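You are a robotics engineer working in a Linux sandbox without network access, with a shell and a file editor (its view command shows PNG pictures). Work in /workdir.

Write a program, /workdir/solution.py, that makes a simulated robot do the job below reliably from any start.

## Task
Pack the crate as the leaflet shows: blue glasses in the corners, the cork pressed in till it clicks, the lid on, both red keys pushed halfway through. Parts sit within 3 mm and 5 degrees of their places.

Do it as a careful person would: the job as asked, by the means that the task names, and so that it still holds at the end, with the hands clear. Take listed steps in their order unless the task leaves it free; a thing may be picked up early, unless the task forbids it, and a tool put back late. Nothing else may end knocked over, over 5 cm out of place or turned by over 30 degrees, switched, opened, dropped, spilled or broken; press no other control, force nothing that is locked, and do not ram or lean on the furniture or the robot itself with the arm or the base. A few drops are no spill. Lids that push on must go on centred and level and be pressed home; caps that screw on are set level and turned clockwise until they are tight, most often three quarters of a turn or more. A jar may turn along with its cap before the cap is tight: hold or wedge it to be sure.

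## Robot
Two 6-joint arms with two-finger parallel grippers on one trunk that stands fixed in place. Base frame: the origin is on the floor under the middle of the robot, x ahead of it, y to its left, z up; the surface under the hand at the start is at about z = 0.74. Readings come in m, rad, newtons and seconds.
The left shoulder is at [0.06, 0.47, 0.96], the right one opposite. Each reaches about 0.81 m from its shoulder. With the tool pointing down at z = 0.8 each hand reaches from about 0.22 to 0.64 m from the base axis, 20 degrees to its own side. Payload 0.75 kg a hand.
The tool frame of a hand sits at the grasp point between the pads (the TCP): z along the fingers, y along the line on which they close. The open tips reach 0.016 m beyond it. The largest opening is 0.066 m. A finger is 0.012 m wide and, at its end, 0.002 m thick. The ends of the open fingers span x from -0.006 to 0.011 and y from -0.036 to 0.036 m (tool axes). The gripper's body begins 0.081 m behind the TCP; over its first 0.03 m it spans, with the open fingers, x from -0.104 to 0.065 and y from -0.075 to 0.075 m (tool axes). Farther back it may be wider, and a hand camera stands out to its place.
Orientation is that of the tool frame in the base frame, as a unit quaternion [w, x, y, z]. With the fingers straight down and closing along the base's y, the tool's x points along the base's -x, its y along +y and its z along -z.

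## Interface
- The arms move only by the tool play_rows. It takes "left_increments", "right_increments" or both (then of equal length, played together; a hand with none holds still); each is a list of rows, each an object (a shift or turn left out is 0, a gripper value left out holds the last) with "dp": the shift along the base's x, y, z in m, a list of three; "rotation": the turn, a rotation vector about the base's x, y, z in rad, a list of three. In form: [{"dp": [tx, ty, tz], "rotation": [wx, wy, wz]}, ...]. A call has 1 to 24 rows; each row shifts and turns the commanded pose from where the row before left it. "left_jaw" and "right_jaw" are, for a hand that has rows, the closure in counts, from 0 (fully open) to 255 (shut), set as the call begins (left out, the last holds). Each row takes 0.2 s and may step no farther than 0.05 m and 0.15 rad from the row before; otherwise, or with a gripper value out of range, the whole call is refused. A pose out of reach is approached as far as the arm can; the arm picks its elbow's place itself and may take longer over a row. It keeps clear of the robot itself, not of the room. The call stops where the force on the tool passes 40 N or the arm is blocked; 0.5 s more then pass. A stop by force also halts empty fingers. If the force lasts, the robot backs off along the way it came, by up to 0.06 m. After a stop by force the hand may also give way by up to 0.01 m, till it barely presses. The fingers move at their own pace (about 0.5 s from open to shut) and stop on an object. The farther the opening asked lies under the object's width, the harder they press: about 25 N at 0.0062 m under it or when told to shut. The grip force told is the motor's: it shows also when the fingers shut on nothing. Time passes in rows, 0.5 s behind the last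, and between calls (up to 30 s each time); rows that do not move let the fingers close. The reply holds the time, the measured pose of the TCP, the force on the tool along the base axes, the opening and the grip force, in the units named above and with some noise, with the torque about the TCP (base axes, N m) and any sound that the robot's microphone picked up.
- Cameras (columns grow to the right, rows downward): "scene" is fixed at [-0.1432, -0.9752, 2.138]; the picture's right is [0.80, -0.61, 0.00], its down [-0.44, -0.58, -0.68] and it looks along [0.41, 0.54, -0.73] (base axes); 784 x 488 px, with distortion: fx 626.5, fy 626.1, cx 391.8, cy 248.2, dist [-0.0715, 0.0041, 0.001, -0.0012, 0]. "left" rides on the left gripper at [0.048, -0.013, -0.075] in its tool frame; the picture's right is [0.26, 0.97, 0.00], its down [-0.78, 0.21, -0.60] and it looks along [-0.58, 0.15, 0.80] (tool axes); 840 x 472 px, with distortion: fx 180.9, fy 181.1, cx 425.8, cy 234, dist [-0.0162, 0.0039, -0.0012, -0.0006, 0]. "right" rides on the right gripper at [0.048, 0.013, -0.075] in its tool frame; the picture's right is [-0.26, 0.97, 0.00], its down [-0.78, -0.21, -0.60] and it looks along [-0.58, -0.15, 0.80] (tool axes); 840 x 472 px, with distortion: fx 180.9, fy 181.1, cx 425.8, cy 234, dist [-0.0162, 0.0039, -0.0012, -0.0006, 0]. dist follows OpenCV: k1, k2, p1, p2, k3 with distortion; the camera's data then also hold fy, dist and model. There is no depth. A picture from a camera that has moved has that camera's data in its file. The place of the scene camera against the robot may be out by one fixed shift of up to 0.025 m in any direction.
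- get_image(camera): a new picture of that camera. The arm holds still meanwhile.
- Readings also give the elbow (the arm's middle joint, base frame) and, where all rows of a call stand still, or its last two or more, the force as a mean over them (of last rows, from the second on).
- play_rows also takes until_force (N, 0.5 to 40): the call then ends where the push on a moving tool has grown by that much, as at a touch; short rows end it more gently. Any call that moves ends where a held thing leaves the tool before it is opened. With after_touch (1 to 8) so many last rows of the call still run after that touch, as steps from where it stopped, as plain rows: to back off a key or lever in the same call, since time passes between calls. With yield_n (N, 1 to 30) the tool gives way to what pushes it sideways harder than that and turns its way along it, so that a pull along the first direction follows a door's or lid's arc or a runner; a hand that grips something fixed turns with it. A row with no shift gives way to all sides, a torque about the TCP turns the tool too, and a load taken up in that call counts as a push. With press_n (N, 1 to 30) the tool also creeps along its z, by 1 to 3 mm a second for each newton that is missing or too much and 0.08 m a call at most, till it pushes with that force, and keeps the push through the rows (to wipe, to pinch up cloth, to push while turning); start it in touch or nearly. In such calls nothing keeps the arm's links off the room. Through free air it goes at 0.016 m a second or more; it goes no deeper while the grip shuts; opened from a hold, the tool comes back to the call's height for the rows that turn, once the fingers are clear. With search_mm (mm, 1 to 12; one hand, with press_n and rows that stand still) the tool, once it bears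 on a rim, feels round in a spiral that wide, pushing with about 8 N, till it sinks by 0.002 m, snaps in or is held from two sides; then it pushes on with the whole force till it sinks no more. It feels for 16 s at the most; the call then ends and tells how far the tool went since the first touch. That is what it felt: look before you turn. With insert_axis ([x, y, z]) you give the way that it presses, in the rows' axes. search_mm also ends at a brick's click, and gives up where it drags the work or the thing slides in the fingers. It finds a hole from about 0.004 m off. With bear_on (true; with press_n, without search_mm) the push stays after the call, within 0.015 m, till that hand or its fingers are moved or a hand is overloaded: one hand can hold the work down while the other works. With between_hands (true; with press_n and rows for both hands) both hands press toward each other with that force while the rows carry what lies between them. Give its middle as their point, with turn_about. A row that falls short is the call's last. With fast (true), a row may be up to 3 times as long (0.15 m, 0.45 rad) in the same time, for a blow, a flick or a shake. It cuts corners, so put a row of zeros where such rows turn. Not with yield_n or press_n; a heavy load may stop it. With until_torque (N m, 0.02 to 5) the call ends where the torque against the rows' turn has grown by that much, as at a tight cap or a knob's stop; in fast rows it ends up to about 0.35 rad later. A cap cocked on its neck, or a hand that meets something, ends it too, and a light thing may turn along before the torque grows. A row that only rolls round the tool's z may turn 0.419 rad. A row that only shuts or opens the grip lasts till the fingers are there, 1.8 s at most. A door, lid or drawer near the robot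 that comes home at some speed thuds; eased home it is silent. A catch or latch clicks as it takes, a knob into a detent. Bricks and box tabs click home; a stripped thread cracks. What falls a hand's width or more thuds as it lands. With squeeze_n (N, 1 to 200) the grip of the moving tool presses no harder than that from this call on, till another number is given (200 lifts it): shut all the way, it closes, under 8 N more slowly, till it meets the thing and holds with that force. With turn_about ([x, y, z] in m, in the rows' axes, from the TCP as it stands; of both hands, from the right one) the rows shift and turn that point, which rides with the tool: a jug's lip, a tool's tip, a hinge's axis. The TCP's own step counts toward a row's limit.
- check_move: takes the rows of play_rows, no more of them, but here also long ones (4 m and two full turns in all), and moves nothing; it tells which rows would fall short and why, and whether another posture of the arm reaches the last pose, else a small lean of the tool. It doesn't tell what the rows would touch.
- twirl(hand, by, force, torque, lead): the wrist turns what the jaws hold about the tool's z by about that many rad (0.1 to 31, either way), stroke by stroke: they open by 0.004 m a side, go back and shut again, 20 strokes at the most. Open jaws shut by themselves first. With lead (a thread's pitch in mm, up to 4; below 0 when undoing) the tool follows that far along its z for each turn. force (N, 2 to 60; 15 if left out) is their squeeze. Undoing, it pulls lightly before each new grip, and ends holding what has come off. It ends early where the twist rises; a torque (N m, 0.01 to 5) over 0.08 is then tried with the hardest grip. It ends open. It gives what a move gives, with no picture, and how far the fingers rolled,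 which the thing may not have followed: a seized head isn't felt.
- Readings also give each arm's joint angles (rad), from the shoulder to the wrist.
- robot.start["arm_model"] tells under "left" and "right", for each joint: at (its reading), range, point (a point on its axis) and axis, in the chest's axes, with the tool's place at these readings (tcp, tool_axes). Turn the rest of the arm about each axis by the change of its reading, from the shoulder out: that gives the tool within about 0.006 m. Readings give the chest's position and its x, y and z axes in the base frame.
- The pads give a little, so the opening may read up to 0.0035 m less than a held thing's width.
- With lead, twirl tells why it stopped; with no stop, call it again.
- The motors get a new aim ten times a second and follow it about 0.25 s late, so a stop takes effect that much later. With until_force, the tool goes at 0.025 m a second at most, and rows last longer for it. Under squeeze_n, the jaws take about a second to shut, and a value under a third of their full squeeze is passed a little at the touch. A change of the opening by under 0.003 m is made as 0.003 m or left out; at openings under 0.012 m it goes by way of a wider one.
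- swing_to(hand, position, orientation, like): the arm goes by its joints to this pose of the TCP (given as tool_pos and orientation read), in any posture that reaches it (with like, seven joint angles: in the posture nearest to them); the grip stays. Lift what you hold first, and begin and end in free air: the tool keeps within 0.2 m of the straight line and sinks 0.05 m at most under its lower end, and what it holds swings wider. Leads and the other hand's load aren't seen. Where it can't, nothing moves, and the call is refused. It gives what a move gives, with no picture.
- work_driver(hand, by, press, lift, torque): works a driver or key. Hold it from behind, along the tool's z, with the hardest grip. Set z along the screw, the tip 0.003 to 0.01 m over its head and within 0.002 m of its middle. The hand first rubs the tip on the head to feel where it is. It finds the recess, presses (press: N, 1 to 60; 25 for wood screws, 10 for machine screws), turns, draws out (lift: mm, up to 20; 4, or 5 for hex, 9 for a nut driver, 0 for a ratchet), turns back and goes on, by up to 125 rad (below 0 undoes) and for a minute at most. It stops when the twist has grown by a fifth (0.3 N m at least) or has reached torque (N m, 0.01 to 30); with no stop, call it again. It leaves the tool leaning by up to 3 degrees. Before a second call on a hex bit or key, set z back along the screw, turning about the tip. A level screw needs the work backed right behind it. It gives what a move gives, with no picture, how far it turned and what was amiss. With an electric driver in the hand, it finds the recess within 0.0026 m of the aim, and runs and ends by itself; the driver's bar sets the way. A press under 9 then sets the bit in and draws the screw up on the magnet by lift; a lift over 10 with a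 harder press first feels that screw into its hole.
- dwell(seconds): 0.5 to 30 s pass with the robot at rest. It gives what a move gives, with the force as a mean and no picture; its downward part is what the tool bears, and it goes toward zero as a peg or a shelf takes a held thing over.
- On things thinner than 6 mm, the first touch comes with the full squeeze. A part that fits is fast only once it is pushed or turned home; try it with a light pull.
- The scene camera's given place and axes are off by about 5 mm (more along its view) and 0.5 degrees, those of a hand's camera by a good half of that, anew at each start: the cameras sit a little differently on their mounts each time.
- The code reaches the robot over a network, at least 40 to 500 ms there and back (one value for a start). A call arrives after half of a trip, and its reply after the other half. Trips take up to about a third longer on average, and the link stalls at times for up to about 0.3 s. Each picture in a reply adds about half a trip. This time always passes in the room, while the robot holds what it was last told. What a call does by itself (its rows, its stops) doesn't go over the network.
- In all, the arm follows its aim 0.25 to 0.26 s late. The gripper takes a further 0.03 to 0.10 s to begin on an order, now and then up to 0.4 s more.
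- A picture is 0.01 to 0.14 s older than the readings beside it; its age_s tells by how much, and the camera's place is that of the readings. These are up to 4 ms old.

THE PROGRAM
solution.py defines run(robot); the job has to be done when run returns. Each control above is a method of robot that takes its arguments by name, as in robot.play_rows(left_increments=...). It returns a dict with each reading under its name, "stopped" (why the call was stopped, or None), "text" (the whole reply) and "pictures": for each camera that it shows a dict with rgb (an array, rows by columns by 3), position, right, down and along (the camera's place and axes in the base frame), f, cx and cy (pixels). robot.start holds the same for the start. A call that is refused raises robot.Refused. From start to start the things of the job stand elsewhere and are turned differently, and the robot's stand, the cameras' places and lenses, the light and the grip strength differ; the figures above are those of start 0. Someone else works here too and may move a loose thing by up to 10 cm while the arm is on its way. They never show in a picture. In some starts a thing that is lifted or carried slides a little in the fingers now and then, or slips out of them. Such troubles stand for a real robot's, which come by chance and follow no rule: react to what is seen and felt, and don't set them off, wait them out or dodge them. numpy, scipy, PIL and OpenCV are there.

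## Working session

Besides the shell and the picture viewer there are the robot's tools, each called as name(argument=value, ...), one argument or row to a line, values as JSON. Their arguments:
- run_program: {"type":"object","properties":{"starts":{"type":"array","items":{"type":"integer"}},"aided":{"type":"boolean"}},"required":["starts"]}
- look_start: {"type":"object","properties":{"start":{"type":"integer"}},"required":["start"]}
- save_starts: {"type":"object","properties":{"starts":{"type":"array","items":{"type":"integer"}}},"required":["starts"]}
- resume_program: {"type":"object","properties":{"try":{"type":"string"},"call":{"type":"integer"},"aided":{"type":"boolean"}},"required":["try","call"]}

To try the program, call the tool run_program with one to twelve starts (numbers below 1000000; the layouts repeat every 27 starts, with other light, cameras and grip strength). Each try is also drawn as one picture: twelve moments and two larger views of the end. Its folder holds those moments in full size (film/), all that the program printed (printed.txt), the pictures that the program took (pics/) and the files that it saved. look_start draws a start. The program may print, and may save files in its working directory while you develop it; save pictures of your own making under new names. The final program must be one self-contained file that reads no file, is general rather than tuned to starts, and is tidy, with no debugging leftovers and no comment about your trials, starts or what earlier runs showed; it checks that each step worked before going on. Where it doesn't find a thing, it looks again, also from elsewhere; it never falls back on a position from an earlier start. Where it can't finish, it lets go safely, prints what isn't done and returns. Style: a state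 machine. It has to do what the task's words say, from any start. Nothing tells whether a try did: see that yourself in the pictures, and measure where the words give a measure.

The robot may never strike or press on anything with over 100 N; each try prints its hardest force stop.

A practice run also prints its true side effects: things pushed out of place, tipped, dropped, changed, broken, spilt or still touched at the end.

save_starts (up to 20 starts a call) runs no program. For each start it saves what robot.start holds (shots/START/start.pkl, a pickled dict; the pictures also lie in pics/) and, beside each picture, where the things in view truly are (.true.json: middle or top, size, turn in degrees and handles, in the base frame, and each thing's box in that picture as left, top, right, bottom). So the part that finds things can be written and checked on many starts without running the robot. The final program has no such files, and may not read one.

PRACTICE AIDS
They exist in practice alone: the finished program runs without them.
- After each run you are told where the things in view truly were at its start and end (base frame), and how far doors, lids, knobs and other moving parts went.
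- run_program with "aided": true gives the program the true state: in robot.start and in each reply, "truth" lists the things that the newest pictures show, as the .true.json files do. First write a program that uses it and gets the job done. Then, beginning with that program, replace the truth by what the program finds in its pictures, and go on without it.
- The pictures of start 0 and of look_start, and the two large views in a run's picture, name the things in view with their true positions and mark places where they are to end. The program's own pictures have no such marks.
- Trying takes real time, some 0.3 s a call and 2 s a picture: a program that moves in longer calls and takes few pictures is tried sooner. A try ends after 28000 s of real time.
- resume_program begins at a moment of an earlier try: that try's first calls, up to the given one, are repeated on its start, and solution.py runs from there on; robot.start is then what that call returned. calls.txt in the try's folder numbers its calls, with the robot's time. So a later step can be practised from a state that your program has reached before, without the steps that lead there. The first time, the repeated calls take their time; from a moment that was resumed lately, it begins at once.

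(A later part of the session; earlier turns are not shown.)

```bash
cd /workdir && cat src/i_scout.py
```

```text
# ---------------------------------------------------------------- finding things

OUTLOOKS = ((0.6, 0.38), (0.33, 0.34), (0.33, 0.06), (0.55, 0.05))
RACKED = [(kind, frame((x * MM, 0, BOARD * MM))) for kind, x in zip([Kinds.slots_up] * 2 + [Kinds.slots_down] * 2, RACK_SLOTS)]


def note(*words):
    print(*words)


def levelled(pose):
    return flat(*pose[:2, 3], TABLE, yaw_of(pose))


def settled(pose):
    """The pose turned so that the axis which is most nearly plumb is plumb."""
    axis = pose[:3, abs(pose[2, :3]).argmax()]
    return stepped(pose, np.r_[0, 0, 0, np.arccos(min(abs(axis[2]), 1)) * unit(np.cross(axis * axis[2], EZ))])


class Scout:
    """Calibrates the arms, finds the things and keeps their poses up to date."""

    def __init__(self, pilot):
        self.pilot, self.arms, self.world = pilot, pilot.arms, pilot.world
        self.calibration = None

    def look_over(self, arm, turned=0.0):
        """Views of an arm's half of the table."""
        return [view for x, y in OUTLOOKS for view in self.pilot.look_at(arm, (x, y * arm.side, TABLE), 0.28, turned * arm.side)]

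    def look_round(self, arm, point, turned):
        """Views of the table round a point."""
        if size((point - arm.shoulder)[:2]) > 0.72:
            return []
        target = np.array([*point[:2], TABLE]) + 0.05 * about_z(arm.heading(point))[:, 0]
        return [view for aside in (-30 * DEG, 30 * DEG) for view in self.pilot.look_at(arm, target, 0.28, turned + aside)]

    # -- calibration

    def survey(self, turned):
        """Measures both arms' errors against the crate, and enters the crate, the rack and the leaflet. Gives the views."""
        self.world.things, self.calibration, views = [], Calibration(self.arms), []
        for arm in self.arms:
            own = self.look_over(arm, turned)
            measure_mount(arm, own)
            own = [arm.place_view(view, view.joints, view.opening) for view in own]
            matches = self.world.candidates(Kinds.crate, Chart(own), own, 3, (), rough=True)
            note("crate", arm.hand, np.array([m.support * 100 for m in matches]))
            if not matches or matches[0].support < 0.6:
                raise Trouble("the crate is not in sight")
            pose, view = matches[0].pose, matches[0].view
            if not self.calibration.landmarks:
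                self.calibration.landmarks.append(nearest_alike(Kinds.crate, levelled(pose), np.eye(4)))
            self.sight(view, nearest_alike(Kinds.crate, pose, self.calibration.landmarks[0]), 0.3)
            tour = self.tour(arm, ((35, -30, 0), (35, 60, 20), (-35, 30, 0), (-35, -70, -20)))
            if len(tour) < 2:
                raise Trouble("the crate has been moved")
            views += own + tour
        if not (self.tour(self.arms[0], ((0, 0, 0),)) or self.tour(self.arms[0], ((20, 30, 0),))):
            raise Trouble("the crate has been moved")
        views = [view.arm.place_view(view, view.joints, view.opening) for view in views]
        self.world.add(Kinds.crate, self.calibration.landmarks[0])
        rack = self.world.add(Kinds.rack, flat(0, 0))
        for kind, slot in RACKED:
            self.world.add(kind, slot, rack)
        if not self.refind(rack, views):
            raise Trouble("the rack is not in sight")
        self.find_leaflet(views)
        return views

    def sight(self, view, pose, doubt):
        """Adds a view of the crate near a pose to the calibration, if it shows there."""
        seen, root, fit = self.calibration.locate(view, CRATE, pose, doubt * np.r_[[5 * MM] * 3, [1.5 * DEG] * 3])
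        note("sight", round(fit.support, 2), fit.x[:3] / MM, fit.x[3:] / DEG)
        if fit.support > 0.64:
            self.calibration.add(view, seen, root)
        return fit.support > 0.64

    def tour(self, arm, angles):
        """Sights the crate from several sides; gives the views that showed it."""
        views = []
        for angle in angles:
            pose = self.calibration.landmarks[-1]
            views += [view for view in self.pilot.look_at(arm, pose[:3, 3] + 0.04 * EZ, 0.22, *np.array(angle) * DEG) if self.sight(view, pose, 1.0)]
        return views

    def recalibrate(self, crate):
        """Refines the arms' errors with the empty crate at a new place."""
        self.calibration.landmarks.append(crate.pose)
        for arm in self.arms:
            self.tour(arm, ((0, 0, 0), (30, 50, 0)))
        crate.put(self.calibration.landmarks[-1])

    # -- searching

    def find_leaflet(self, views):
        spread = np.array([25 * MM, 35 * MM, 1 * MM, 0.2 * DEG, 1 * DEG, 4 * DEG])
        x, y = self.world.one(Kinds.crate).pose[:2, 3]
        matches = [self.world.match(Kinds.leaflet, flat(x + 0.2, y + aside), views, spread, self.world.things, 6) for aside in (-0.1, 0, 0.07, 0.14, 0.21)]
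        match = max(matches, key=merit)
        note("leaflet", round(match.support, 2), match.pose[:3, 3] / MM)
        if match.support > 0.5:
            self.world.add(Kinds.leaflet, match.pose)

    def find_tray(self):
        """Enters the tray, if the glasses stand in two rows of four."""
        points = np.array([thing.middle[:2] for thing in self.world.all(Kinds.blue, Kinds.orange)], np.float32)
        if len(points) > 5:
            middle, sides, angle = cv2.minAreaRect(points)
            if size(np.sort(sides) - (0.066, 0.198)) < 0.02:
                self.world.add(Kinds.tray, flat(*middle, yaw=(angle + 90 * (sides[0] > sides[1])) * DEG))

    def refind(self, thing, views):
        """Searches the views for the crate or the rack, with what sits in it."""
        group, kind = self.world.whole(thing)
        others = [other for other in self.world.apart_from(thing) if other.parent is not thing]
        level = 16 if thing.kind is Kinds.rack else LID_TOP if group[-1].kind is Kinds.lid else WALL_TOP
        matches = self.world.candidates(kind, Chart(views, TABLE + level * MM), views, 3, others)
        note("refind", kind.name, np.array([m.support * 100 for m in matches[:5]]), matches and matches[0].pose[:3, 3] / MM)
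        if matches and matches[0].support > 0.56:
            thing.put(nearest_alike(kind, levelled(matches[0].pose), thing.pose))
            return True
        return False

    def enter(self, kind, places, matches):
        """Enters things of a kind where the matches are convincing, as long as the places lack some."""
        for match in matches:
            middle = apply(match.pose, kind.shape.middle)
            known = [thing for thing in self.world.things if thing.kind not in (Kinds.rack, Kinds.tray)]
            if (kind in self.world.missing(places) and match.support > kind.proof[0] and match.tint > max(kind.proof[1], 0.3 if match.support > 0.6 else 0.55)
                    and all(thing.shape.distance(apply(inverse(thing.pose), [middle]))[0] > 3 * MM for thing in known)):
                self.world.add(kind, match.pose).put(squared(kind, match.pose), self.world.under(middle))
                note("found", kind.name, round(match.support, 2), round(match.tint, 2), middle / MM, round(tilt_of(match.pose) / DEG))

    def take_stock(self, views):
        """Checks the things that the views should show; forgets those that have gone, and finds the crate and the rack anew."""
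        def in_sight(thing):
            others = self.world.apart_from(*self.world.whole(thing)[0])
            return any(size(thing.middle - view.pose[:3, 3]) < 0.36 and shown(view, thing.shape, thing.pose, others) > 0.4 for view in views)

        loose = [thing for thing in self.world.apart_from(*self.world.all(Kinds.tray, Kinds.leaflet)) if not (thing.place or thing.tight or thing.parent in self.arms)]
        gone = [thing for thing in loose if in_sight(thing) and not self.track(thing, views, 1.5)]
        self.world.things = [thing for thing in self.world.things if thing not in gone or thing.kind in (Kinds.crate, Kinds.rack)]
        for thing in self.world.all(Kinds.crate, Kinds.rack):
            if thing in gone:
                self.refind(thing, views)

    def find_missing(self, places, views):
        """Looks for a thing for each place that has none yet."""
        chart, crate, rack = Chart(views), self.world.one(Kinds.crate), self.world.one(Kinds.rack)
        for kind, count in self.world.missing(places).items():
            hints = [crate.pose @ places[0].pose] * (places[0].kind is kind) + [rack.pose @ slot for other, slot in RACKED if other is kind]
            self.enter(kind, places, self.world.candidates(kind, chart, views, count + 3, self.world.things, hints))
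        if not self.world.all(Kinds.tray):
            self.find_tray()

    def find_fallen(self, places, views):
        """Looks for missing things in any pose: on the table, and on top of the crate."""
        top = LID_TOP if any(lid.place for lid in self.world.all(Kinds.lid)) else WALL_TOP
        charts = [Chart(views, TABLE + (ground + 16) * MM) for ground in (0, top) if self.world.missing(places)]
        for kind, count in self.world.missing(places).items():
            matches = [match for chart in charts for match in self.world.fallen(kind, chart, views, count + 3)]
            self.enter(kind, places, sorted(matches, key=merit, reverse=True))

    # -- measuring

    def track(self, thing, views, doubt=1.0):
        """Brings a thing's pose up to date; tells whether it is still there."""
        thing = thing.parent if thing.tight else thing
        group, kind = self.world.whole(thing)
        tipped = is_tipped(thing.pose)
        turns = [4 * DEG] * 3 if tipped else [kind.wobble / 2] * 2 + [2 * DEG if kind.period else 0.1 * DEG]
        spread = doubt * np.array([3.5 * MM, 3.5 * MM, (2.5 if tipped else 1.5) * MM, *turns])
        unsure = tipped or kind.rests[1:] and thing.parent is not self.world.one(Kinds.crate)
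        matches = [self.world.match(kind, pose, views, spread, self.world.apart_from(*group)) for pose in (kind.guesses(thing.pose) if unsure else [thing.pose])]
        match = max(matches, key=lambda match: merit(match) + 0.03 * (match is matches[0]))
        step = difference(match.pose, thing.pose)
        note("  track", kind.name, *[round(m.support, 2) for m in matches], "tint", round(match.tint, 2), match.count, step[:3] / MM, step[3:] / DEG)
        if match.support < (0.56 if kind.shape.radius > 0.05 else 0.42) or match.tint < (0.2 if match.support > 0.55 else 0.45):
            return False
        pose = squared(kind, match.pose)
        lies_flat = thing.kind is Kinds.key and size(difference(settled(pose), pose)[3:]) < 5 * DEG
        thing.put(settled(pose) if lies_flat else pose, thing.parent)
        return True

    def compare(self, thing, views, pivot, spread):
        """Fits a thing and the crate at once. Gives the crate's pose as the first view has it, or None if the thing does not show."""
        crate = self.world.one(Kinds.crate)
        group, whole = self.world.whole(crate, thing)
        loose = [other for other in self.world.apart_from(thing, *group) if other.parent is crate]
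        centre, pose = frame(crate.middle), thing.pose
        shift = np.array([2 * MM, 2 * MM, 1.5 * MM, 0.4 * DEG, 0.4 * DEG, 0.7 * DEG])
        hiding, about = [in_view(view, loose) for view in views], inverse(centre) @ crate.pose

        def poses(x):
            return pivot @ nudge(x[:6]) @ inverse(pivot) @ pose, centre @ nudge(x[6:12]) @ about

        def scene(x):
            mine, its = poses(x)
            parts = []
            for k, view in enumerate(views):
                back = inverse(centre @ nudge(x[12:] * k) @ inverse(centre) @ view.pose)
                a, b = (thing.shape, back @ mine), (whole.shape, back @ its)
                parts += [(view, *a, [b] + hiding[k]), (view, *b, [a] + hiding[k])]
            return parts

        start = np.zeros(18)
        first = scene(start)
        mine = [(view, shape, seen @ inverse(pose) @ pivot, inverse(pivot) @ pose, others) for view, shape, seen, others in first[::2]]
        its = [(view, shape, seen @ inverse(about), about, others) for view, shape, seen, others in first[1::2]]
        starts = [np.r_[a, b, np.zeros(6)] for a, b in zip(hunt(mine, spread, thing.kind.tint, 300)[[0, 6]], hunt(its, shift, None, 200)[[0, 4]])]
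        spreads = np.r_[1.5 * spread, 1.5 * shift, shift]
        fit = max((Fit(scene, spreads, x).refine((3, 2)) for x in starts + [start]), key=lambda fit: sum(fit.supports)).refine((2,))
        counts = np.array([trace.count for trace in fit.traces]).reshape(-1, 2) + 1e-6
        supports = (np.reshape(fit.supports, (-1, 2)) * counts).sum(0) / counts.sum(0)
        note("  compare", *["%d/%d" % (100 * s, t.count) for s, t in zip(fit.supports, fit.traces)], *(fit.x.reshape(3, 6) / np.repeat([MM, DEG], 3)))
        if supports[1] < 0.52:
            raise Trouble("the crate is not where it was")
        if supports[0] < 0.5:
            return None
        found, seen = poses(fit.x)
        crate.put(levelled(seen))
        thing.put(found if thing.parent in self.arms else crate.pose @ inverse(seen) @ found, thing.parent)
        return seen
```

```bash
cd /workdir && sed -n 1,250p src/j_job.py
```

```text
# ---------------------------------------------------------------- the job

WORK_SPOT = flat(0.31, 0.0)  # both hands reach all of the crate here
OFFERS = [(flat(x, 0, CRUISE + 0.04, side * np.pi / 2) @ resting(SLOTS_UP, 45), 0) for x in (0.37, 0.42) for side in (-1, 1)]
PATIENCE = 8  # troubles in a row before giving up
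U = np.repeat([MM, DEG], 3)


class Job:
    """The state machine. Each state is a method that returns the next one."""

    def __init__(self, robot):
        self.robot, self.arms = robot, [Arm(robot, hand) for hand in HANDS]
        self.world = World()
        self.pilot, self.planner = Pilot(self.arms, self.world), Planner(self.arms, self.world)
        self.scout = Scout(self.pilot)
        self.todo, self.undone, self.way = places_in_crate(), [], []
        self.plan = self.crate = self.tool = self.retreat = None
        self.troubles = self.redone = self.moves = 0  # since a place was last filled
        self.watched, self.inspections = False, 3
        self.settling = {arm: np.zeros(3) for arm in self.arms}  # how far, in the tool's axes, a glass ends from where it is aimed

    def run(self, state=None):
        state = state or self.wake
        for _ in range(800):
            try:
                state = state()
            except (Trouble, self.robot.Refused) as trouble:
                note("trouble:", trouble)
                self.troubles += 1
                state = self.recover if self.crate else self.survey
                if self.troubles >= PATIENCE:
                    state = self.give_up if self.troubles < PATIENCE + 3 else None
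            if state is None:
                break
        for place in self.undone + self.todo:
            note(f"not done: the {place.kind.name} is not in its place")

    # -- states: finding things

    def wake(self):
        for arm in self.arms:
            arm.swing(arm.solve(self.pilot.home(arm)))
        return self.survey

    def survey(self):
        views = self.scout.survey(self.troubles * (-1) ** self.troubles * 12 * DEG)
        self.scout.find_missing(self.todo, views)
        self.crate, self.troubles = self.world.one(Kinds.crate), 0
        return self.choose

    def recover(self):
        """Frees the hands of what is not safely held, and lifts them."""
        for arm in self.arms:
            load, working = self.world.load(arm), self.plan and arm is self.plan.arm
            if load and load.kind in (Kinds.crate, Kinds.rack):
                load.put(levelled(load.pose))
            elif load and not arm.grips(load.grasp.width):
                load.put(load.pose)
                self.world.things.remove(load)
            if working and not self.world.load(arm):
                arm.jaws(max(arm.opening, release_opening(self.plan.grasp, self.plan.place)))
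            elif working and self.retreat is not None:
                arm.line(self.retreat, 0.006, free=False)
            self.pilot.rise(arm)
        self.retreat = None
        return self.search

    def search(self):
        """Looks again with the free hands: where the trouble was, and if need be over the whole table."""
        def update():
            self.scout.take_stock(views)
            self.scout.find_missing(self.todo, views)
            self.scout.find_fallen(self.todo, views)

        free, views = [arm for arm in self.arms if not self.world.load(arm)], []
        spot, turned = self.plan and self.plan.thing.middle, self.troubles // 2 * (-1) ** self.troubles * 12 * DEG
        for arm in free:
            arm.jaws(FULL_OPENING)
            views += self.scout.look_round(arm, spot, turned) if self.plan and self.troubles else []
        if views:
            update()
        if free and (not views or self.troubles > 1 or self.todo[0].kind in self.world.missing(self.todo)):
            views += [view for arm in free for view in self.scout.look_over(arm, turned)]
            update()
        return self.choose

    # -- states: deciding

    def choose(self):
        if not self.todo:
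            return self.finish
        if self.todo[0].kind is Kinds.lid and self.inspections:
            return self.inspect
        if self.moves > 2 * PATIENCE:
            return self.give_up
        self.plan, self.moves = None, self.moves + 1
        self.plan = self.plan_room() or self.plan_packing()
        if self.plan.thing.parent is self.plan.arm:
            return self.carry if self.plan.place else self.put_down
        return self.approach

    def in_the_way(self, way, pose, shape):
        """Whether a thing at a pose would meet the crate on its way over some stops, or lie too near it at the last."""
        stops = [self.crate.pose, *way]
        poses = [stepped(a, difference(b, a) * share) for a, b in zip(stops, way) for share in (0.2, 0.4, 0.6, 0.8, 1)]
        near = [gap(CRATE, crate, shape, pose, 0.03) for crate in stops[:1] + poses]
        return near[-1] < 0.025 or min(near) < min(0.012, near[0] - 3 * MM)

    def plan_room(self):
        """The next step in bringing the crate to the work spot, if it is not there and can be drawn there."""
        self.way, here = [], self.crate.pose
        plan = size(difference(WORK_SPOT, here)[:2]) > 0.025 and self.planner.plan(self.crate, [(WORK_SPOT, 0)], grasps_of(self.crate))
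        if not plan:
            return None
        others = [thing for thing in self.world.apart_from(self.crate) if thing.parent not in (self.crate, *self.arms)]
        ways = [[WORK_SPOT]] + [[flat(x, here[1, 3] * share), WORK_SPOT] for x, share in ((0.37, 1), (0.32, 1), (0.32, 0.5), (here[0, 3], 0))]
        blocked = [([thing for thing in others if self.in_the_way(way, thing.pose, thing.shape)], way) for way in ways]
        things, self.way = min(blocked, key=lambda entry: sum(thing.shape.radius for thing in entry[0]))
        shifts = (self.plan_shift(thing) for thing in things if thing.shape.radius < 0.05)
        return next(filter(None, shifts), plan)

    def plan_place(self, thing, place):
        """A plan to put a thing in a place. Only a divider that was picked up flat changes hands for it."""
        goals = [(pose, 0) for pose in alike(place.kind, self.crate.pose @ place.pose)]
        return self.planner.plan(thing, goals, grasps_of(thing) if thing.parent not in self.arms or thing.grasp.edgewise else [], place)

    def cost_from(self, thing, pose, planning):
        """The cost of a plan if a thing lay at a pose."""
        local, parent = thing.local, thing.parent
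        thing.put(pose)
        plan = planning()
        thing.local, thing.parent = local, parent
        return plan.cost if plan else 20

    def free_spots(self, thing):
        """The best few spots that are free for a thing, each with a cost."""
        spots = []
        for x, y in product((0.27, 0.33, 0.39), (0.2, 0.26, 0.32, 0.38, -0.2, -0.26, -0.32)):
            room = min(other.shape.distance(apply(inverse(other.pose), [(x, y, TABLE + 3 * MM)]))[0] for other in self.world.apart_from(thing))
            if room > thing.shape.radius + 0.02 and not self.in_the_way(self.way, flat(x, y) @ thing.kind.rests[0], thing.shape):
                spots.append((0.1 / room + 4 * size(thing.middle[:2] - (x, y)) + 10 * abs(abs(y) - 0.23), x, y))
        return sorted(spots)[:4]

    def landings(self, thing, poses, outlook):
        """Goals at free spots. The thing comes to rest as in the first pose, also from the others; `outlook` plans what follows."""
        kind, lying, goals = thing.kind, is_tipped(poses[0]), []
        for (cost, x, y), yaw in product(self.free_spots(thing), np.arange(0, (2 * np.pi if lying else kind.period or 1e-3) - 1e-6, 30 * DEG)):
            spot = flat(x, y, yaw=yaw)
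            cost += self.cost_from(thing, spot @ poses[0], outlook) if outlook else 0
            for pose in poses:
                toppling = 4 * size(difference(settled(pose), pose)[3:])
                goals += [(turned @ pose, cost + toppling) for turned in ([spot] if lying else alike(kind, spot))]
        return goals

    def plan_shift(self, thing, place=None):
        """A plan to put a thing at a free spot: upright and handy for a place if that can be done, else on its side and handy for that.

        A divider cannot stand alone; it is held out for the other hand instead.
        """
        def plan(goals):
            return self.planner.plan(thing, goals, [] if thing.parent in self.arms else rough_grasps_of(thing))

        kind, side = thing.kind, tilt_of(thing.kind.rests[-1]) / DEG
        tipped = side > 0 and (thing.parent in self.arms or is_tipped(thing.pose))
        tilts = [0] + [20, -20] * tipped + [160, -160] * (tipped and kind is Kinds.key)
        upright = OFFERS if tipped and kind.tight and place else self.landings(
            thing, [resting(kind.shape, degrees) for degrees in tilts], place and (lambda: self.plan_place(thing, place)))
        lying = [kind.rests[-1], flat(0, 0, 0, np.pi) @ resting(kind.shape, -side)]
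        return plan(upright) or tipped and plan(self.landings(thing, lying, place and (lambda: plan(upright))))

    def plan_draw(self, rack):
        """A plan to draw the rack a little nearer, the way that leaves it most room."""
        arm = min(self.arms, key=lambda arm: size(rack.middle - arm.shoulder))
        others = [other for other in self.world.apart_from(rack) if other.parent is not rack]
        goals = []
        for aside in np.arange(-40, 41, 20) * DEG:
            goal = shifted(rack.pose, -0.022 / np.cos(aside) * about_z(arm.heading(rack.middle) + aside)[:, 0])
            room = min(gap(RACK, goal, other.shape, other.pose, 0.01) for other in others)
            goals.append((goal, aside**2 + 100 * (0.01 - room)))
        return self.planner.plan(rack, goals, grasps_of(rack))

    def plan_packing(self):
        """A plan that fills the next place, or else clears it, or else brings a thing for it within reach."""
        def distance(thing):
            return size((thing.middle - apply(self.crate.pose, place.pose[:3, 3]))[:2])

        place = self.todo[0]
        spare = sorted((thing for thing in self.world.apart_from(self.crate) if not thing.place), key=distance)
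        loads = [thing for thing in spare if thing.parent in self.arms]
        blocking = [thing for thing in spare if thing.parent is self.crate and (is_tipped(thing.pose) or distance(thing) < place.kind.shape.high[1] + 0.02)]
        things = loads or blocking[:1] or [thing for thing in spare if thing.kind is place.kind]
        if not things:
            raise Trouble(f"no {place.kind.name} is in sight")
        fitting = [thing for thing in things if thing.kind is place.kind]
        ready = [thing for thing in fitting if not (set(blocking) - {thing} or loads and self.troubles > 2)]
        neighbours = [other for other in spare if other.shape.radius < 0.05 and not loads and 0 < size(other.middle - things[0].middle) < 0.1]
        plans = chain((self.plan_place(thing, place) for thing in ready),
                      (self.plan_shift(thing, place if thing in fitting else None) for thing in things if not thing.tight or thing.parent is self.crate),
                      (self.plan_draw(thing.parent) for thing in things[:1] if thing.parent in self.world.all(Kinds.rack)),
                      (self.plan_shift(thing) for thing in neighbours))
        plan = next(filter(None, plans), None)
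        if not plan:
            raise Trouble(f"the {things[0].kind.name} is out of reach")
        return plan

    # -- states: taking and moving

    def approach(self):
        """Comes down over the thing, and looks at it twice on the way."""
        arm, thing, grasp = self.plan.arm, self.plan.thing, self.plan.grasp
        tool, views = thing.pose @ grasp.pose, []
        note("take", thing.kind.name, arm.hand, round(self.plan.cost, 1), thing.middle / MM, "lean", round(np.arccos(-tool[2, 2]) / DEG), "stretch", round(arm.stretch(tool), 3), "to", self.plan.goal[:3, 3] / MM)
        if thing.parent not in self.arms:
            self.pilot.park(self.pilot.other(arm))
        self.pilot.travel(arm, shifted(tool, 0.06 * upward(tool)), False)
        arm.jaws(grasp.opening)
        for doubt in (1.0, 0.6):
            if views:
                arm.line(shifted(tool, 0.03 * upward(tool)))
            views.append(self.pilot.look(arm))
            if not self.scout.track(thing, views, doubt):
                raise Trouble(f"the {thing.kind.name} is not where it was")
            tool, expected = thing.pose @ grasp.pose, tool
            if size(difference(tool, expected)[3:]) > 30 * DEG or np.isinf(self.planner.pick(arm, thing, grasp)):
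                return self.choose
        return self.grip

    def grip(self):
        arm, thing, grasp = self.plan.arm, self.plan.thing, self.plan.grasp
        tool, source, former = thing.pose @ grasp.pose, thing.parent, thing.grasp
        arm.line(shifted(tool, 6 * MM * upward(tool)), 0.008)
        arm.creep(shifted(tool, -3 * MM * EZ * grasp.edgewise), PAD, 1.5 * MM)
        miss = difference(inverse(arm.pose) @ tool @ frame(PAD), frame(PAD))
        arm.jaws(0, grasp.edgewise)
        note("  shut", miss / U, "opening", round(arm.opening / MM, 1), arm.force)
        if not arm.grips(grasp.width):
            self.planner.shunned.append((arm, tool))
            self.world.things = self.world.apart_from(thing if thing.tight else None)
            arm.jaws(grasp.opening)
            raise Trouble(f"the fingers missed the {thing.kind.name}")
        thing.local = frame(PAD) @ nudge(miss * (1, 0, 1, 0, 1, 0)) @ frame(-PAD) @ grasp.held
        thing.parent, thing.grasp, arm.heard = arm, grasp, ""
        if thing.kind in (Kinds.crate, Kinds.rack):
            return self.drag
        if source in self.arms:
            source.jaws(former.width + 7 * MM)
            source.line(source.pose @ frame(-0.05 * EZ), 0.01)
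        if source is self.crate and self.plan.place:
            arm.line(shifted(arm.pose, self.entry), 0.006, free=False)
```

```bash
cd /workdir && sed -n 251,470p src/j_job.py; cat dev/x3.py dev/mode.py dev/p1.py dev/rp.py
```

```text
        arm.line(shifted(arm.pose, 0.025 * upward(arm.pose)), 0.008)
        return self.carry if self.plan.place else self.put_down

    def let_go(self):
        arm = self.plan.arm
        arm.jaws(release_opening(self.plan.grasp, self.plan.place))
        self.retreat = None
        arm.line(shifted(arm.pose, 0.03 * upward(arm.pose)), 0.008)

    def drag(self):
        """Slides the crate or the rack over the table."""
        arm, thing = self.plan.arm, self.plan.thing
        for stop in self.way if thing is self.crate else [self.plan.goal]:
            arm.line(shifted(stop @ inverse(thing.local), 1 * MM * EZ), 0.008, free=False)
        thing.put(levelled(thing.pose))
        self.let_go()
        if not self.scout.track(thing, self.pilot.look_at(arm, thing.middle, 0.24), 4):
            raise Trouble(f"the {thing.kind.name} is not where it was put")
        thing.put(levelled(thing.pose))
        if thing is self.crate and len(self.scout.calibration.landmarks) < 2:
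            self.scout.recalibrate(thing)
            if self.world.missing(self.todo):
                return self.search
        return self.choose

    def put_down(self):
        """Sets the thing in hand on the table; a goal in the air is where the other hand takes it."""
        arm, thing, goal = self.plan.arm, self.plan.thing, self.plan.goal
        tool = goal @ inverse(thing.local)
        self.pilot.park(self.pilot.other(arm))
        self.pilot.travel(arm, tool)
        if goal[2, 3] > CRUISE:
            return self.choose
        arm.line(shifted(tool, 0.012 * EZ))
        arm.creep(tool, thing.local[:3, 3], 4 * MM)
        note("  down", difference(goal, thing.pose) / U, arm.opening / MM, arm.force)
        thing.put(squared(thing.kind, settled(goal)))
        self.let_go()
        if not self.scout.track(thing, [self.pilot.look(arm)], 1.5):
            raise Trouble(f"the {thing.kind.name} is not where it was put")
        return self.choose

    # -- states: packing

    @property
    def entry(self):
        return self.crate.pose[:3, :3] @ self.plan.place.entry

    def seat(self, crate):
        """Where the part in hand is to end, with the crate at a pose."""
        pose, kind = self.plan.place.pose, self.plan.place.kind
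        if kind is Kinds.cork:
            pose = flat(*self.world.one(Kinds.flask).local[:2, 3], pose[2, 3])
        return nearest_alike(kind, crate @ pose, self.plan.goal)

    def both_views(self):
        return [self.pilot.look(arm) for arm in [self.plan.arm] + [self.pilot.other(self.plan.arm)] * self.watched]

    def measure_hold(self, doubt):
        """Looks how the part sits in the fingers, and works out the tool's pose at which it will be seated."""
        arm, thing = self.plan.arm, self.plan.thing
        if not arm.grips(thing.grasp.width):
            raise Trouble(f"the {thing.kind.name} has slipped from the fingers")
        spread, views = np.array([2.5 * MM, 0.5 * MM, 2.5 * MM, 1 * DEG, 3 * DEG, 1 * DEG]), self.both_views()
        for factor in (doubt, 2.5, 4):
            crate = self.scout.compare(thing, views, arm.pose @ frame(PAD), factor * spread)
            if crate is not None:
                self.tool = self.seat(crate) @ inverse(thing.local)
                return
        raise Trouble(f"the {thing.kind.name} does not show in the fingers")

    def to_go(self):
        """How far the part in hand still is from its seat, along its way in."""
        return difference(self.plan.thing.pose, self.tool @ self.plan.thing.local)[:3] @ unit(self.entry)

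    def carry(self):
        """Brings the part over its place, and the other hand's camera to where it can watch."""
        arm, thing, watcher = self.plan.arm, self.plan.thing, self.pilot.other(self.plan.arm)
        tool = self.seat(self.crate.pose) @ inverse(thing.local)
        hover = shifted(tool, self.entry + 9 * MM * EZ)
        self.pilot.park(watcher)
        self.pilot.travel(arm, shifted(hover, 0.012 * EZ))
        self.watched = thing.shape is not GLASS and self.pilot.post(watcher, thing, [hover, tool, arm.pose])
        note("  watcher", self.watched, watcher.pose[:3, 3] / MM, watcher.pose[:3, 2])
        self.measure_hold(1.0)
        return self.lower if thing.shape is GLASS else self.enter

    def enter(self):
        """Lines the part up at the brink of its place and starts it in; tries anew if it catches."""
        arm, thing, entry = self.plan.arm, self.plan.thing, self.entry
        upright, depth = entry[2] > size(entry) / 2, min(9 * MM, 0.7 * size(entry)) + 4 * MM * (thing.kind is Kinds.key)
        for _ in range(4):
            arm.line(shifted(self.tool, entry + 9 * MM * EZ), 0.012)
            self.measure_hold(0.5)
            brink = shifted(self.tool, entry + 2.5 * MM * EZ * upright)
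            arm.creep(brink, thing.local[:3, 3], lever=0.01 + thing.shape.radius * bool(thing.kind.period))
            note("  brink", difference(thing.pose, brink @ thing.local) / U, arm.force)
            self.retreat, before = shifted(arm.pose, 4 * MM * unit(entry)), thing.local
            if upright:
                arm.creep(shifted(self.tool, entry - depth * EZ), thing.local[:3, 3], 3 * MM, 0)
            else:
                arm.line(shifted(arm.pose, (size(entry) - depth - self.to_go()) * unit(entry)), 0.003, free=False)
            if thing.kind.period:
                self.measure_hold(0.7)
            note("  probe", difference(thing.pose, shifted(self.tool, entry - depth * unit(entry)) @ thing.local) / U, arm.force)
            if self.to_go() < size(entry) - depth + 4 * MM and size(difference(thing.local, before)[3:]) < (1.5 if upright else 6) * DEG:
                return self.press if thing.kind is Kinds.cork else self.push if thing.kind.period else self.lower
            arm.line(self.retreat, 0.006, free=False)
            arm.line(shifted(self.tool, entry + 0.03 * EZ))
        raise Trouble(f"the {thing.kind.name} does not go in")

    def push(self):
        """Slides a guided part home."""
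        arm, thing = self.plan.arm, self.plan.thing
        arm.line(shifted(self.tool, -1 * MM * EZ), 0.005, free=False)
        for _ in range(4 * (thing.kind is Kinds.key)):
            self.measure_hold(0.7)
            note("  pushed", difference(thing.pose, self.tool @ thing.local) / U, arm.force)
            if abs(self.to_go()) < 1.3 * MM:
                break
            arm.line(shifted(arm.pose, -self.to_go() * unit(self.entry)), 0.003, free=False)
        return self.release

    def lower(self):
        """Stands a loose part in the middle of its cell."""
        arm, thing = self.plan.arm, self.plan.thing
        if thing.shape is GLASS:
            arm.line(shifted(self.tool, self.entry + 0.035 * EZ))
        arm.line(shifted(self.tool, 9 * MM * EZ), 0.008)
        self.measure_hold(0.6)
        allowance = self.tool[:3, :3] @ self.settling[arm] * (1, 1, 0) * (thing.shape is GLASS)
        arm.creep(shifted(self.tool, -0.3 * MM * EZ - allowance), thing.local[:3, 3], 0.7 * MM, 0)
        return self.release

    def press(self):
        """Presses the cork, harder each time, till it is heard to snap in; it is then one with the flask."""
        arm, cork, flask = self.plan.arm, self.plan.thing, self.world.one(Kinds.flask)
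        for force in (9, 14, 20, 27, 0):
            if any(sound in arm.heard for sound in ("snap", "click")):
                break
            if not force:
                raise Trouble("the cork does not click")
            arm.press(force, cork.local[:3, 3])
            note("  pressed", force, difference(cork.pose, self.tool @ cork.local) / U, arm.force, arm.heard)
        self.world.things = self.world.apart_from(cork, flask)
        self.todo[0] = flask.place._replace(kind=Kinds.corked)
        corked = self.world.add(Kinds.corked, cork.local @ frame((0, 0, -CORK_SEAT * MM)), arm)
        self.plan = self.plan._replace(thing=corked, place=self.todo[0])
        return self.release

    def release(self):
        thing, seat = self.plan.thing, self.seat(self.crate.pose)
        note("  seated", difference(thing.pose, self.tool @ thing.local) / U, self.plan.arm.force, round(self.plan.arm.opening / MM, 1))
        thing.put(seat if thing.kind.tight else frame((*thing.pose[:2, 3], seat[2, 3]), seat[:3, :3]), self.crate)
        thing.place = self.todo.pop(0)
        self.let_go()
        return self.check

    def verify(self, thing, views, tolerance):
        """Measures a packed thing; its place is opened again if it is not there, or not true enough."""
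        place, tight = thing.place, thing.kind.tight
        spread = np.array([0.6 * MM] * 2 + [1.2 * MM] + [0.3 * DEG] * 3 if tight else [1.5 * MM] * 2 + [0.8 * MM] + [1 * DEG] * 3)
        shows = any(self.scout.compare(thing, views, frame(thing.middle), factor * spread) is not None for factor in (1, 3))
        seat = nearest_alike(thing.kind, place.pose, thing.local)
        miss = difference(thing.local @ frame(thing.shape.middle), seat @ frame(thing.shape.middle))
        note("  check", thing.kind.name, shows, miss / U)
        if shows and size(miss[:2]) < (3 * MM if tight else tolerance) and abs(miss[2]) < 3 * MM and size(miss[3:]) < 4 * DEG:
            thing.local = seat if tight else thing.local
            return True
        thing.place = None
        self.todo.insert(0, place)
        if not shows:
            self.world.things.remove(thing)
            raise Trouble(f"the {thing.kind.name} does not show in its place")
        return False

    def check(self):
        arm, thing, place = self.plan.arm, self.plan.thing, self.plan.place
        good = self.verify(thing, self.both_views(), min(2.1 + 0.3 * self.redone, 2.9) * MM)
        if thing.shape is GLASS:
            miss = thing.middle - apply(self.crate.pose @ place.pose, GLASS.middle)
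            self.settling[arm] += 0.4 * self.tool[:3, :3].T @ (miss * (1, 1, 0)).clip(-2.5 * MM, 2.5 * MM)
        if good:
            self.troubles = self.redone = self.moves = 0
            self.planner.shunned = []
        else:
            self.redone += 1
        return self.choose

    def inspect(self):
        """Looks over the flask and the glasses once more before the lid hides them."""
        views = [view for arm in self.arms[::-1] for view in self.pilot.look_at(arm, self.crate.middle, 0.2)]
        results = [self.verify(thing, views, 3 * MM) for thing in self.world.all(Kinds.corked, Kinds.blue, Kinds.orange) if thing.place]
        self.inspections = 0 if all(results) else self.inspections - 1
        return self.choose

    # -- states: ending

    def give_up(self):
        """Puts down what is in the hands."""
        self.undone, self.todo = self.undone + self.todo, []
        self.recover()
        for load in filter(None, map(self.world.load, self.arms)):
            self.plan = self.plan_shift(load)
            if self.plan:
                return self.put_down
        return self.finish

    def finish(self):
        for arm in self.arms:
            self.pilot.park(arm)
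        return None


def run(robot):
    Job(robot).run()
import sys,time,pickle,traceback,os,re; sys.path.insert(0,'/workdir/dev')
from spy import Spy
np.set_printoptions(precision=1,suppress=True,linewidth=200,formatter={'float':lambda x:'%.1f'%x})
def _save(job,state,path):
    names={id(v):k for k,v in globals().items() if isinstance(v,(Shape,type))}; names.update({id(v):'Kinds.'+k for k,v in vars(Kinds).items() if isinstance(v,Kind)})
    class P(pickle.Pickler):
        def persistent_id(s,o):
            if o is job.robot: return 'robot'
            if isinstance(o,np.ndarray) and o.size>200000: return 'none'
            if getattr(o,'__name__','')=='note' and callable(o): return 'none'
            if isinstance(o,(Shape,type,Kind)) and id(o) in names: return names[id(o)]
    with open(path,'wb') as f: P(f).dump((job,state))
def _load(path,robot):
    class U(pickle.Unpickler):
        def persistent_load(s,k): return robot if k=='robot' else None if k=='none' else eval(k)
    return U(open(path,'rb')).load()
def run(robot):
    robot=Spy(robot); log=open('log.txt','w'); state=None
    def note(*w): print('%4d %3d %4.0f'%(robot.n,robot.pics,robot.last['time']),*w,file=log,flush=True)
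    if robot.start.get('time',robot.start['pictures'] and 1)>0.5:
        start=re.search(r'start(\d+)',os.getcwd()).group(1)
        path=[l.strip() for l in open('/workdir/dev/resume.txt') if f'start{start}/' in l][-1]
        job,state=_load(path,robot); robot.n=int(os.path.basename(path).split('_')[0]); robot.last={'time':0}
    else:
        job=Job(robot)
        exec(open('/workdir/dev/mode.py').read())
    globals()['note']=note; os.makedirs('ck',exist_ok=True)
    def wrap_state(name):
        f=getattr(Job,name)
        def g(self):
            _save(self,name,'ck/%d_%s.pkl'%(robot.n,name)); r=f(self)
            if name in('check','put_down') and robot.truth:
                thing=self.plan.thing; T=robot.truth; c=[t for t in T if 'plywood crate' in t['name']]
                t=min((t for t in T if t['name']!='plywood crate'),key=lambda t:size(t['centre']-thing.middle))
                if c and name=='check':
                    C=nearest_alike(Kinds.crate,flat(*c[0]['centre'][:2],yaw=(c[0]['yaw']+90)*DEG),self.crate.pose)
                    note('  TRUE',t['name'],apply(inverse(C),t['centre'])/MM,'yaw',wrap(t['yaw']-c[0]['yaw'],180),'tilt',t['tilt'],'crate',difference(self.crate.pose,C)[[0,1,5]]/(MM,MM,DEG))
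                else: note('  TRUE',t['name'],np.array(t['centre'])/MM,t['yaw'],t['tilt'])
            return r
        g.__name__=name; setattr(Job,name,g)
    for name in('choose','carry','enter','check','put_down','recover','search','inspect','finish'): wrap_state(name)
    follow=Arm.follow
    def f2(self,path,free=True):
        follow(self,path,free)
        if self.short>.009: note('  short',self.hand,round(self.short/MM),free,self.pose[:3,3]/MM)
    Arm.follow=f2
    try: job.run(state and getattr(job,state))
    except Exception: note(traceback.format_exc())
    note('END cpu',time.process_time())
pass
"""plans the whole job on the true layouts with ideal moves"""
from lib import *
import sys
note=lambda *w:0
def truth(s):
    T={}
    for f in glob.glob(f'/workdir/shots/{s}/pics/*.true.json'):
        for t in json.load(open(f))['things']: T[(t['name'],tuple(t['centre']))]=t
    return list(T.values())
def make(s):
    T=truth(s); g=lambda n:[t for t in T if t['name']==n]
    st=pickle.load(open(f'/workdir/shots/{s}/start.pkl','rb')); job=Job(FakeRobot(st)); W=job.world
    P=lambda t,z=TABLE:flat(*t['centre'][:2],z,(t['yaw']+90)*DEG)
    job.crate=W.add(Kinds.crate,P(g('plywood crate')[0])); W.add(Kinds.lid,P(g('crate lid')[0]))
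    rack=W.add(Kinds.rack,P(min(g('card divider'),key=lambda t:t['centre'][0]))@frame((-RACK_SLOTS[0]*MM,0,0)))
    for kind,x in zip([Kinds.slots_up]*2+[Kinds.slots_down]*2,RACK_SLOTS): W.add(kind,frame((x*MM,0,BOARD*MM)),rack)
    def add(kind,p): W.add(kind,p).put(p,W.under(p[:3,3]))
    f=g('green flask')[0]; add(Kinds.flask,P(f,f['centre'][2]-.029))
    for t in g('red lid key'): add(Kinds.key,P(t,t['centre'][2])@(frame(rotation=about_y(np.pi/2)) if 60<t['tilt']<120 else np.eye(4)))
    B=sorted(g('blue cordial glass'),key=lambda t:-t['centre'][1]); O=sorted(g('orange cordial glass'),key=lambda t:-t['centre'][1])
    for t in B: add(Kinds.blue,P(t,.744)); add(Kinds.orange,shifted(P(t,.744),np.subtract(O[0]['centre'],B[0]['centre'])))
    add(Kinds.cork,flat(.33,.45))
    W.add(Kinds.leaflet,flat(job.crate.pose[0,3]+.235,.14))
    for a in job.arms: a.joints=a.solve(job.pilot.home(a))
    job.inspections=0; job.scout.find_tray()
    return job
if __name__=='__main__':
  for s in map(int,sys.argv[1:]):
    job=make(s); out=[]; t0=time.time()
    try:
        for _ in range(26):
            if not job.todo: break
            job.choose(); p=job.plan; tool=p.thing.pose@p.grasp.pose
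            if p.cost>3 and p.thing.kind.period and p.thing.kind is not Kinds.slots_down or p.thing.kind is Kinds.lid or not p.place or p.thing.kind is Kinds.key: out.append('%s%s%s:%.1f/%d'%('' if p.place else '*',p.thing.kind.name.split()[-1],p.arm.hand[0].upper(),p.cost,np.arccos(-tool[2,2])/DEG))
            goal=p.goal
            if p.thing is job.crate and len(job.way)>1: out.append("via")
            if goal[2,2]<-.7: goal=goal@frame(rotation=about_y(np.pi))
            p.thing.put(goal,job.crate if p.place else None)
            if p.place: p.thing.place=job.todo.pop(0); job.moves=0
    except Trouble as e: out.append('TROUBLE '+str(e))
    print(s,'%.0fs'%(time.time()-t0),*out,flush=True)
"""replay: job,robot=resume('013_start5',283,'check')"""
from lib import *
from pics import picpath
_src=open('/workdir/dev/x3.py').read(); exec(_src[_src.index('def _save'):_src.index('def run(')],globals())
class Replay:
    class Refused(Exception): pass
    def __init__(s,d,n):
        s.d=d; s.L=readspy(d); s.first=int(open(d+'/log.txt').read(4)) if 0 else 0; s.n=n; s.truth=None
        s.off=len(open(d+'/calls.txt').read().strip().split('\n'))-(len(s.L)-1)
        s.start={**s.L[0][2],'pictures':{h:s.pic(f'{d}/pics/000_{h}') for h in HANDS if os.path.exists(f'{d}/pics/000_{h}.png')}}
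    def pic(s,p):
        d=json.load(open(p+'.json')); d['rgb']=cv2.imread(p+'.png')[:,:,::-1].copy(); return d
    def __getattr__(s,name):
        if name.startswith('_'): raise AttributeError(name)
        def call(**k):
            s.n+=1; i=s.n-s.off
            if i>=len(s.L): raise StopIteration('end of record')
            nm,kk,r=s.L[i]
            if nm!=name: raise StopIteration(f'diverged at {s.n}: {name} vs {nm}')
            if name=='get_image':
                s.pics=sum(x[0]=='get_image' for x in s.L[:i+1]); r={**r,'pictures':{k['camera']:s.pic(picpath(s.d,s.pics)[:-4])}}; s.truth=r.get('truth')
            return r
        return call
def resume(run,n,state):
    d='/workdir/runs/'+run; robot=Replay(d,n); job,st=_load(f'{d}/ck/{n}_{state}.pkl',robot); globals()['note']=lambda *w:print(robot.n,*w); return job,robot
def cks(run,state): return sorted(int(os.path.basename(p).split('_')[0]) for p in glob.glob(f'/workdir/runs/{run}/ck/*_{state}.pkl'))
```

```bash
cd /workdir/dev && cat lib.py spy.py s1.py l1.py l2.py && (timeout 550 python p1.py 0 1 2 3 4 5 6 7 8 9 10 11 12 13 > /tmp/p1a.txt 2>&1 & timeout 550 python p1.py 14 15 16 17 18 19 20 21 22 23 24 25 26 > /tmp/p1b.txt 2>&1; wait; cat /tmp/p1a.txt /tmp/p1b.txt)
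```

```text
import glob
for _f in sorted(glob.glob('/workdir/src/*.py')): exec(compile(open(_f).read(),_f,'exec'),globals())
import pickle,json,os,time
from util import zoom,save,lastrun
from sheet import sheet
def loadview(path):
    path=path[:-4] if path.endswith('.png') else path
    d=json.load(open(path+'.json')); d['rgb']=cv2.imread(path+'.png')[:,:,::-1].copy(); return View(d)
def overlay(view,parts,s=3,crop=None,gamma=.7,pad=20,maxw=None):
    pts=[]
    for shape,seen,*o in parts:
        t=Trace(view,shape,seen,o[0] if o else (),spacing=3)
        if t.count: pts.append(view.project(apply(seen,t.points)))
    P=np.concatenate(pts) if pts else np.array([[420.,230]])
    if crop is None:
        a=np.maximum(P.min(0)-pad,0).astype(int); b=np.minimum(P.max(0)+pad,view.limits+1).astype(int); crop=(*a,*b)
    if maxw: s=min(maxw/(crop[2]-crop[0]),maxw*.75/(crop[3]-crop[1]))
    im=zoom((view.colour.clip(0,1)*255),*crop,s,gamma,0)
    for k,p in enumerate(pts):
        for q in p: cv2.circle(im,tuple(np.round(((q-crop[:2]+.5)*s-.5)*16).astype(int)),14,[(255,0,255),(0,255,255),(0,255,0),(255,255,0),(255,255,255)][k%5],-1,cv2.LINE_AA,4)
    return im
def grid(name,ims,cols,labels=None): sheet([np.ascontiguousarray(i[:,:,::-1]) for i in ims],cols,f'/workdir/v/{name}.png',1.0,labels)
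def fitdims(build,D,items,free=None,reaches=(4,3,2,2),mk=lambda a:Shape(*a),psp=None):
    """items: list of [view,seen]; refines seen and dims jointly"""
    D=dict(D); free=free or list(D); psp=np.r_[[.005]*3,[3*DEG]*3] if psp is None else psp
    for reach in reaches:
        S=mk(build(**D)); Sd=[mk(build(**{**D,k:D[k]+.05})) for k in free]
        H=np.eye(len(free))/3.**2; g=np.zeros(len(free)); sup=[]
        for it in items:
            v,seen=it[:2]; oth=it[2] if len(it)>2 else ()
            f=Fit(lambda x:[(v,S,seen@nudge(x),oth)],psp).refine((reach,)); seen=it[1]=seen@nudge(f.x); sup.append(f.support)
            t=Trace(v,S,seen,oth,spacing=3)
            if t.count<5: continue
            t.search(seen,reach); gap,w=t.pull(np.zeros(t.count),max(.7,reach/2.5)); eye=inverse(seen)[:3,3]
            Jp=np.array([t.offsets(seen@nudge(e*1e-5))/1e-5 for e in np.eye(6)]).T
            Jd=[]
            for s in Sd:
                E=s.outline(eye); P=E[t.index,0]+t.share[:,None]*(E[t.index,1]-E[t.index,0])
                Jd.append(((v.project(apply(seen,P))-t.origin)*t.normal).sum(1)/.05)
            J=np.c_[Jp,np.array(Jd).T]; A=J.T@(J*w[:,None]); b=J.T@(w*gap); A[:6,:6]+=np.diag(1/psp**2)
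            K=A[6:,:6]@np.linalg.inv(A[:6,:6]); H+=A[6:,6:]-K@A[:6,6:]; g+=b[6:]-K@b[:6]
        d=np.linalg.solve(H,g)
        for k,e in zip(free,d): D[k]=round(float(D[k]+e),2)
        print(reach,round(np.mean(sup),3),{k:D[k] for k in free})
    print('sd',dict(zip(free,np.sqrt(np.diag(np.linalg.inv(H))).round(2).tolist())))
    return D
from spy import readspy
np.set_printoptions(precision=2,suppress=True,linewidth=170)
class FakeRobot:
    def __init__(s,start,d='/workdir/runs/008_start6'): s.start={**start,'pictures':{h:{**json.load(open(f'{d}/pics/000_{h}.json')),'rgb':np.full((472,840,3),99,np.uint8)} for h in HANDS}}
def loadrun(d):
    """-> arms, shots [(tag,note,hand,joints,opening,png)], truth"""
    L=readspy(d); arms={h:Arm(FakeRobot(L[0][2]),h) for h in HANDS}; shots=[]; tag=None; note={}; n=0; truth={}
    pics=[p for p in sorted(glob.glob(d+'/pics/*.png'),key=lambda p:int(os.path.basename(p).split('_')[0])) if not os.path.basename(p).startswith('000')]
    for name,k,r in L:
        for t in r.get('truth',[]): truth.setdefault((t['name'],tuple(t['centre'])),t)
        if name=='note':
            if k['tag']!='acc': tag,note=k['tag'],r
        elif name=='get_image':
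            a=arms[k['camera']]; shots.append((tag,note,a.hand,a.joints,a.opening,pics[n])); n+=1
        elif name!='start':
            for a in arms.values():
                if a.hand+'_tool_pos' in r: a._read(r)
    return arms,shots,list(truth.values())
def shotview(arms,s): return arms[s[2]].place_view(loadview(s[5]),s[3],s[4])
import pickle,numpy as np
class Spy:
    """wraps robot, logs every call to spy.pkl (without pictures)"""
    def __init__(s,robot):
        s.r=robot; s.start=robot.start; s.Refused=robot.Refused; s.f=open('spy.pkl','wb'); s.last=robot.start; s.n=0; s.pics=0; s.truth=None
        s.put('start',{},robot.start)
    def put(s,name,k,r):
        pickle.dump((name,k,{a:b for a,b in r.items() if a!='pictures'}),s.f); s.f.flush()
    def note(s,tag,**k): s.put('note',{'tag':tag},k)
    def __getattr__(s,name):
        f=getattr(s.r,name)
        def call(**k):
            r=f(**k); s.n+=1; s.pics+=name=='get_image'; s.put(name,k,r)
            if name!='get_image': s.last=r
            elif r.get('truth'): s.truth=r['truth']
            return r
        return call
def readspy(d):
    out=[]
    with open(d+'/spy.pkl','rb') as f:
        while True:
            try: out.append(pickle.load(f))
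            except Exception: return out
"""replays surveys; prints what's found"""
from rp import *
import lib,sys
np.set_printoptions(precision=0,suppress=True)
import rp
for run in sys.argv[1:]:
    d='/workdir/runs/'+run; robot=Replay(d,0); job=Job(robot); out=[]
    def note(*w):
        if w[0]=='found': out.append('%s %.2f/%.2f'%(w[1][:4],w[2],w[3]))
    rp.note=note
    try:
        job.wake(); views=job.scout.survey(0); job.scout.find_missing(job.todo,views)
        rack=job.world.one(Kinds.rack); ms=[]
        for t in job.world.all(Kinds.slots_up,Kinds.slots_down):
            job.world.things.remove(t); m=job.world.candidates(t.kind,None,views,0,job.world.things,[t.pose])[0]; job.world.things.append(t); ms.append('%.2f'%m.support)
        print(run,len(out),*out,'| div',*ms,flush=True)
    except BaseException as e: print(run,'ERR',repr(e))
from rp import *
import rp,sys
def getviews(run,n,state='search'):
    job,robot=resume(run,n,state); got=[]
    ts=Scout.take_stock
    class Stop(Exception): pass
    def fm(places,views): got.extend(views); raise Stop
    job.scout.find_missing=fm; rp.note=lambda *w:0
    try: job.search()
    except Stop: pass
    del job.scout.find_missing
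    return job,robot,got
if __name__=='__main__':
    job,robot,views=getviews('017_start46',180) if 0 else getviews(sys.argv[1],int(sys.argv[2]))
    print(len(views),[(t.kind.name,(t.middle/MM).round()) for t in job.world.things])
    for t in robot.truth: print(t)
    ch=Chart(views); grid('a',[(ch.colour.clip(0,1)**.7*255).astype(np.uint8).repeat(2,0).repeat(2,1)],1)
from l1 import *
import rp
np.set_printoptions(precision=1,suppress=True,linewidth=200)
for run,n,kind in (('017_start51',400,Kinds.blue),('017_start51',517,Kinds.blue),('017_start51',539,Kinds.blue),('017_start51',579,Kinds.blue),('017_start46',190,Kinds.slots_down)):
    job,robot,views=getviews(run,n); w=job.world
    w.things=[t for t in w.things if not isinstance(t.parent,Arm)]
    print(run,n,len(views),[ (t['centre'],t['yaw'],t['tilt']) for t in robot.truth if t['tilt'] not in(0,180)])
    ch=Chart(views); others=w.things
    taken=[t for t in others if t.kind not in (Kinds.rack,Kinds.tray)]
    for ri,rest in enumerate(kind.rests):
        k=copy(kind); k.period=kind.period if ri!=1 else 2*np.pi
        for seed in ch.seeds(k,rest,taken,4):
            seed[2,3]+=4*MM
            for flip in ([0,np.pi] if ri==1 else [0]):
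                s=stepped(seed@frame(kind.shape.middle),np.r_[0,0,0,0,0,flip])@frame(-kind.shape.middle)
                t0=time.time()
                m=w.match(kind,s,views,np.r_[8*MM,8*MM,6*MM,12*DEG,12*DEG,12*DEG],others)
                m2=w.match(kind,m.pose,views,np.r_[3*MM,3*MM,3*MM,4*DEG,4*DEG,4*DEG],others)
                print('  ',ri,apply(s,kind.shape.middle)/MM,'|',*['%.2f %.2f %d %s tilt %.0f dir %.0f |'%(x.support,x.tint,x.count,apply(x.pose,kind.shape.middle)/MM,tilt_of(x.pose)/DEG,np.arctan2(x.pose[1,2],x.pose[0,2])/DEG) for x in (m,m2)],'%.1fs'%(time.time()-t0))
Traceback (most recent call last):
  File "/workdir/dev/p1.py", line 33, in <module>
    job.choose(); p=job.plan; tool=p.thing.pose@p.grasp.pose
    ~~~~~~~~~~^^
  File "/workdir/src/j_job.py", line 98, in choose
    self.plan = self.plan_room() or self.plan_packing()
                                    ~~~~~~~~~~~~~~~~~^^
  File "/workdir/src/j_job.py", line 202, in plan_packing
    plan = next(filter(None, plans), None)
  File "/workdir/src/j_job.py", line 199, in <genexpr>
    (self.plan_shift(thing, place if thing in fitting else None) for thing in things if not thing.tight or thing.parent is self.crate),
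     ~~~~~~~~~~~~~~~^^^^^^^^^^^^^^^^^^^^^^^^^^^^^^^^^^^^^^^^^^^^
  File "/workdir/src/j_job.py", line 166, in plan_shift
    tilts = [0] + [20, -20] * tipped + [160, -160] * (tipped and kind is Kinds.key)
                  ~~~~~~~~~~^~~~~~~~
TypeError: can't multiply sequence by non-int of type 'numpy.bool'
Traceback (most recent call last):
  File "/workdir/dev/p1.py", line 33, in <module>
    job.choose(); p=job.plan; tool=p.thing.pose@p.grasp.pose
    ~~~~~~~~~~^^
  File "/workdir/src/j_job.py", line 98, in choose
    self.plan = self.plan_room() or self.plan_packing()
                                    ~~~~~~~~~~~~~~~~~^^
  File "/workdir/src/j_job.py", line 202, in plan_packing
    plan = next(filter(None, plans), None)
  File "/workdir/src/j_job.py", line 199, in <genexpr>
    (self.plan_shift(thing, place if thing in fitting else None) for thing in things if not thing.tight or thing.parent is self.crate),
     ~~~~~~~~~~~~~~~^^^^^^^^^^^^^^^^^^^^^^^^^^^^^^^^^^^^^^^^^^^^
  File "/workdir/src/j_job.py", line 166, in plan_shift
    tilts = [0] + [20, -20] * tipped + [160, -160] * (tipped and kind is Kinds.key)
                  ~~~~~~~~~~^~~~~~~~
TypeError: can't multiply sequence by non-int of type 'numpy.bool'
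```

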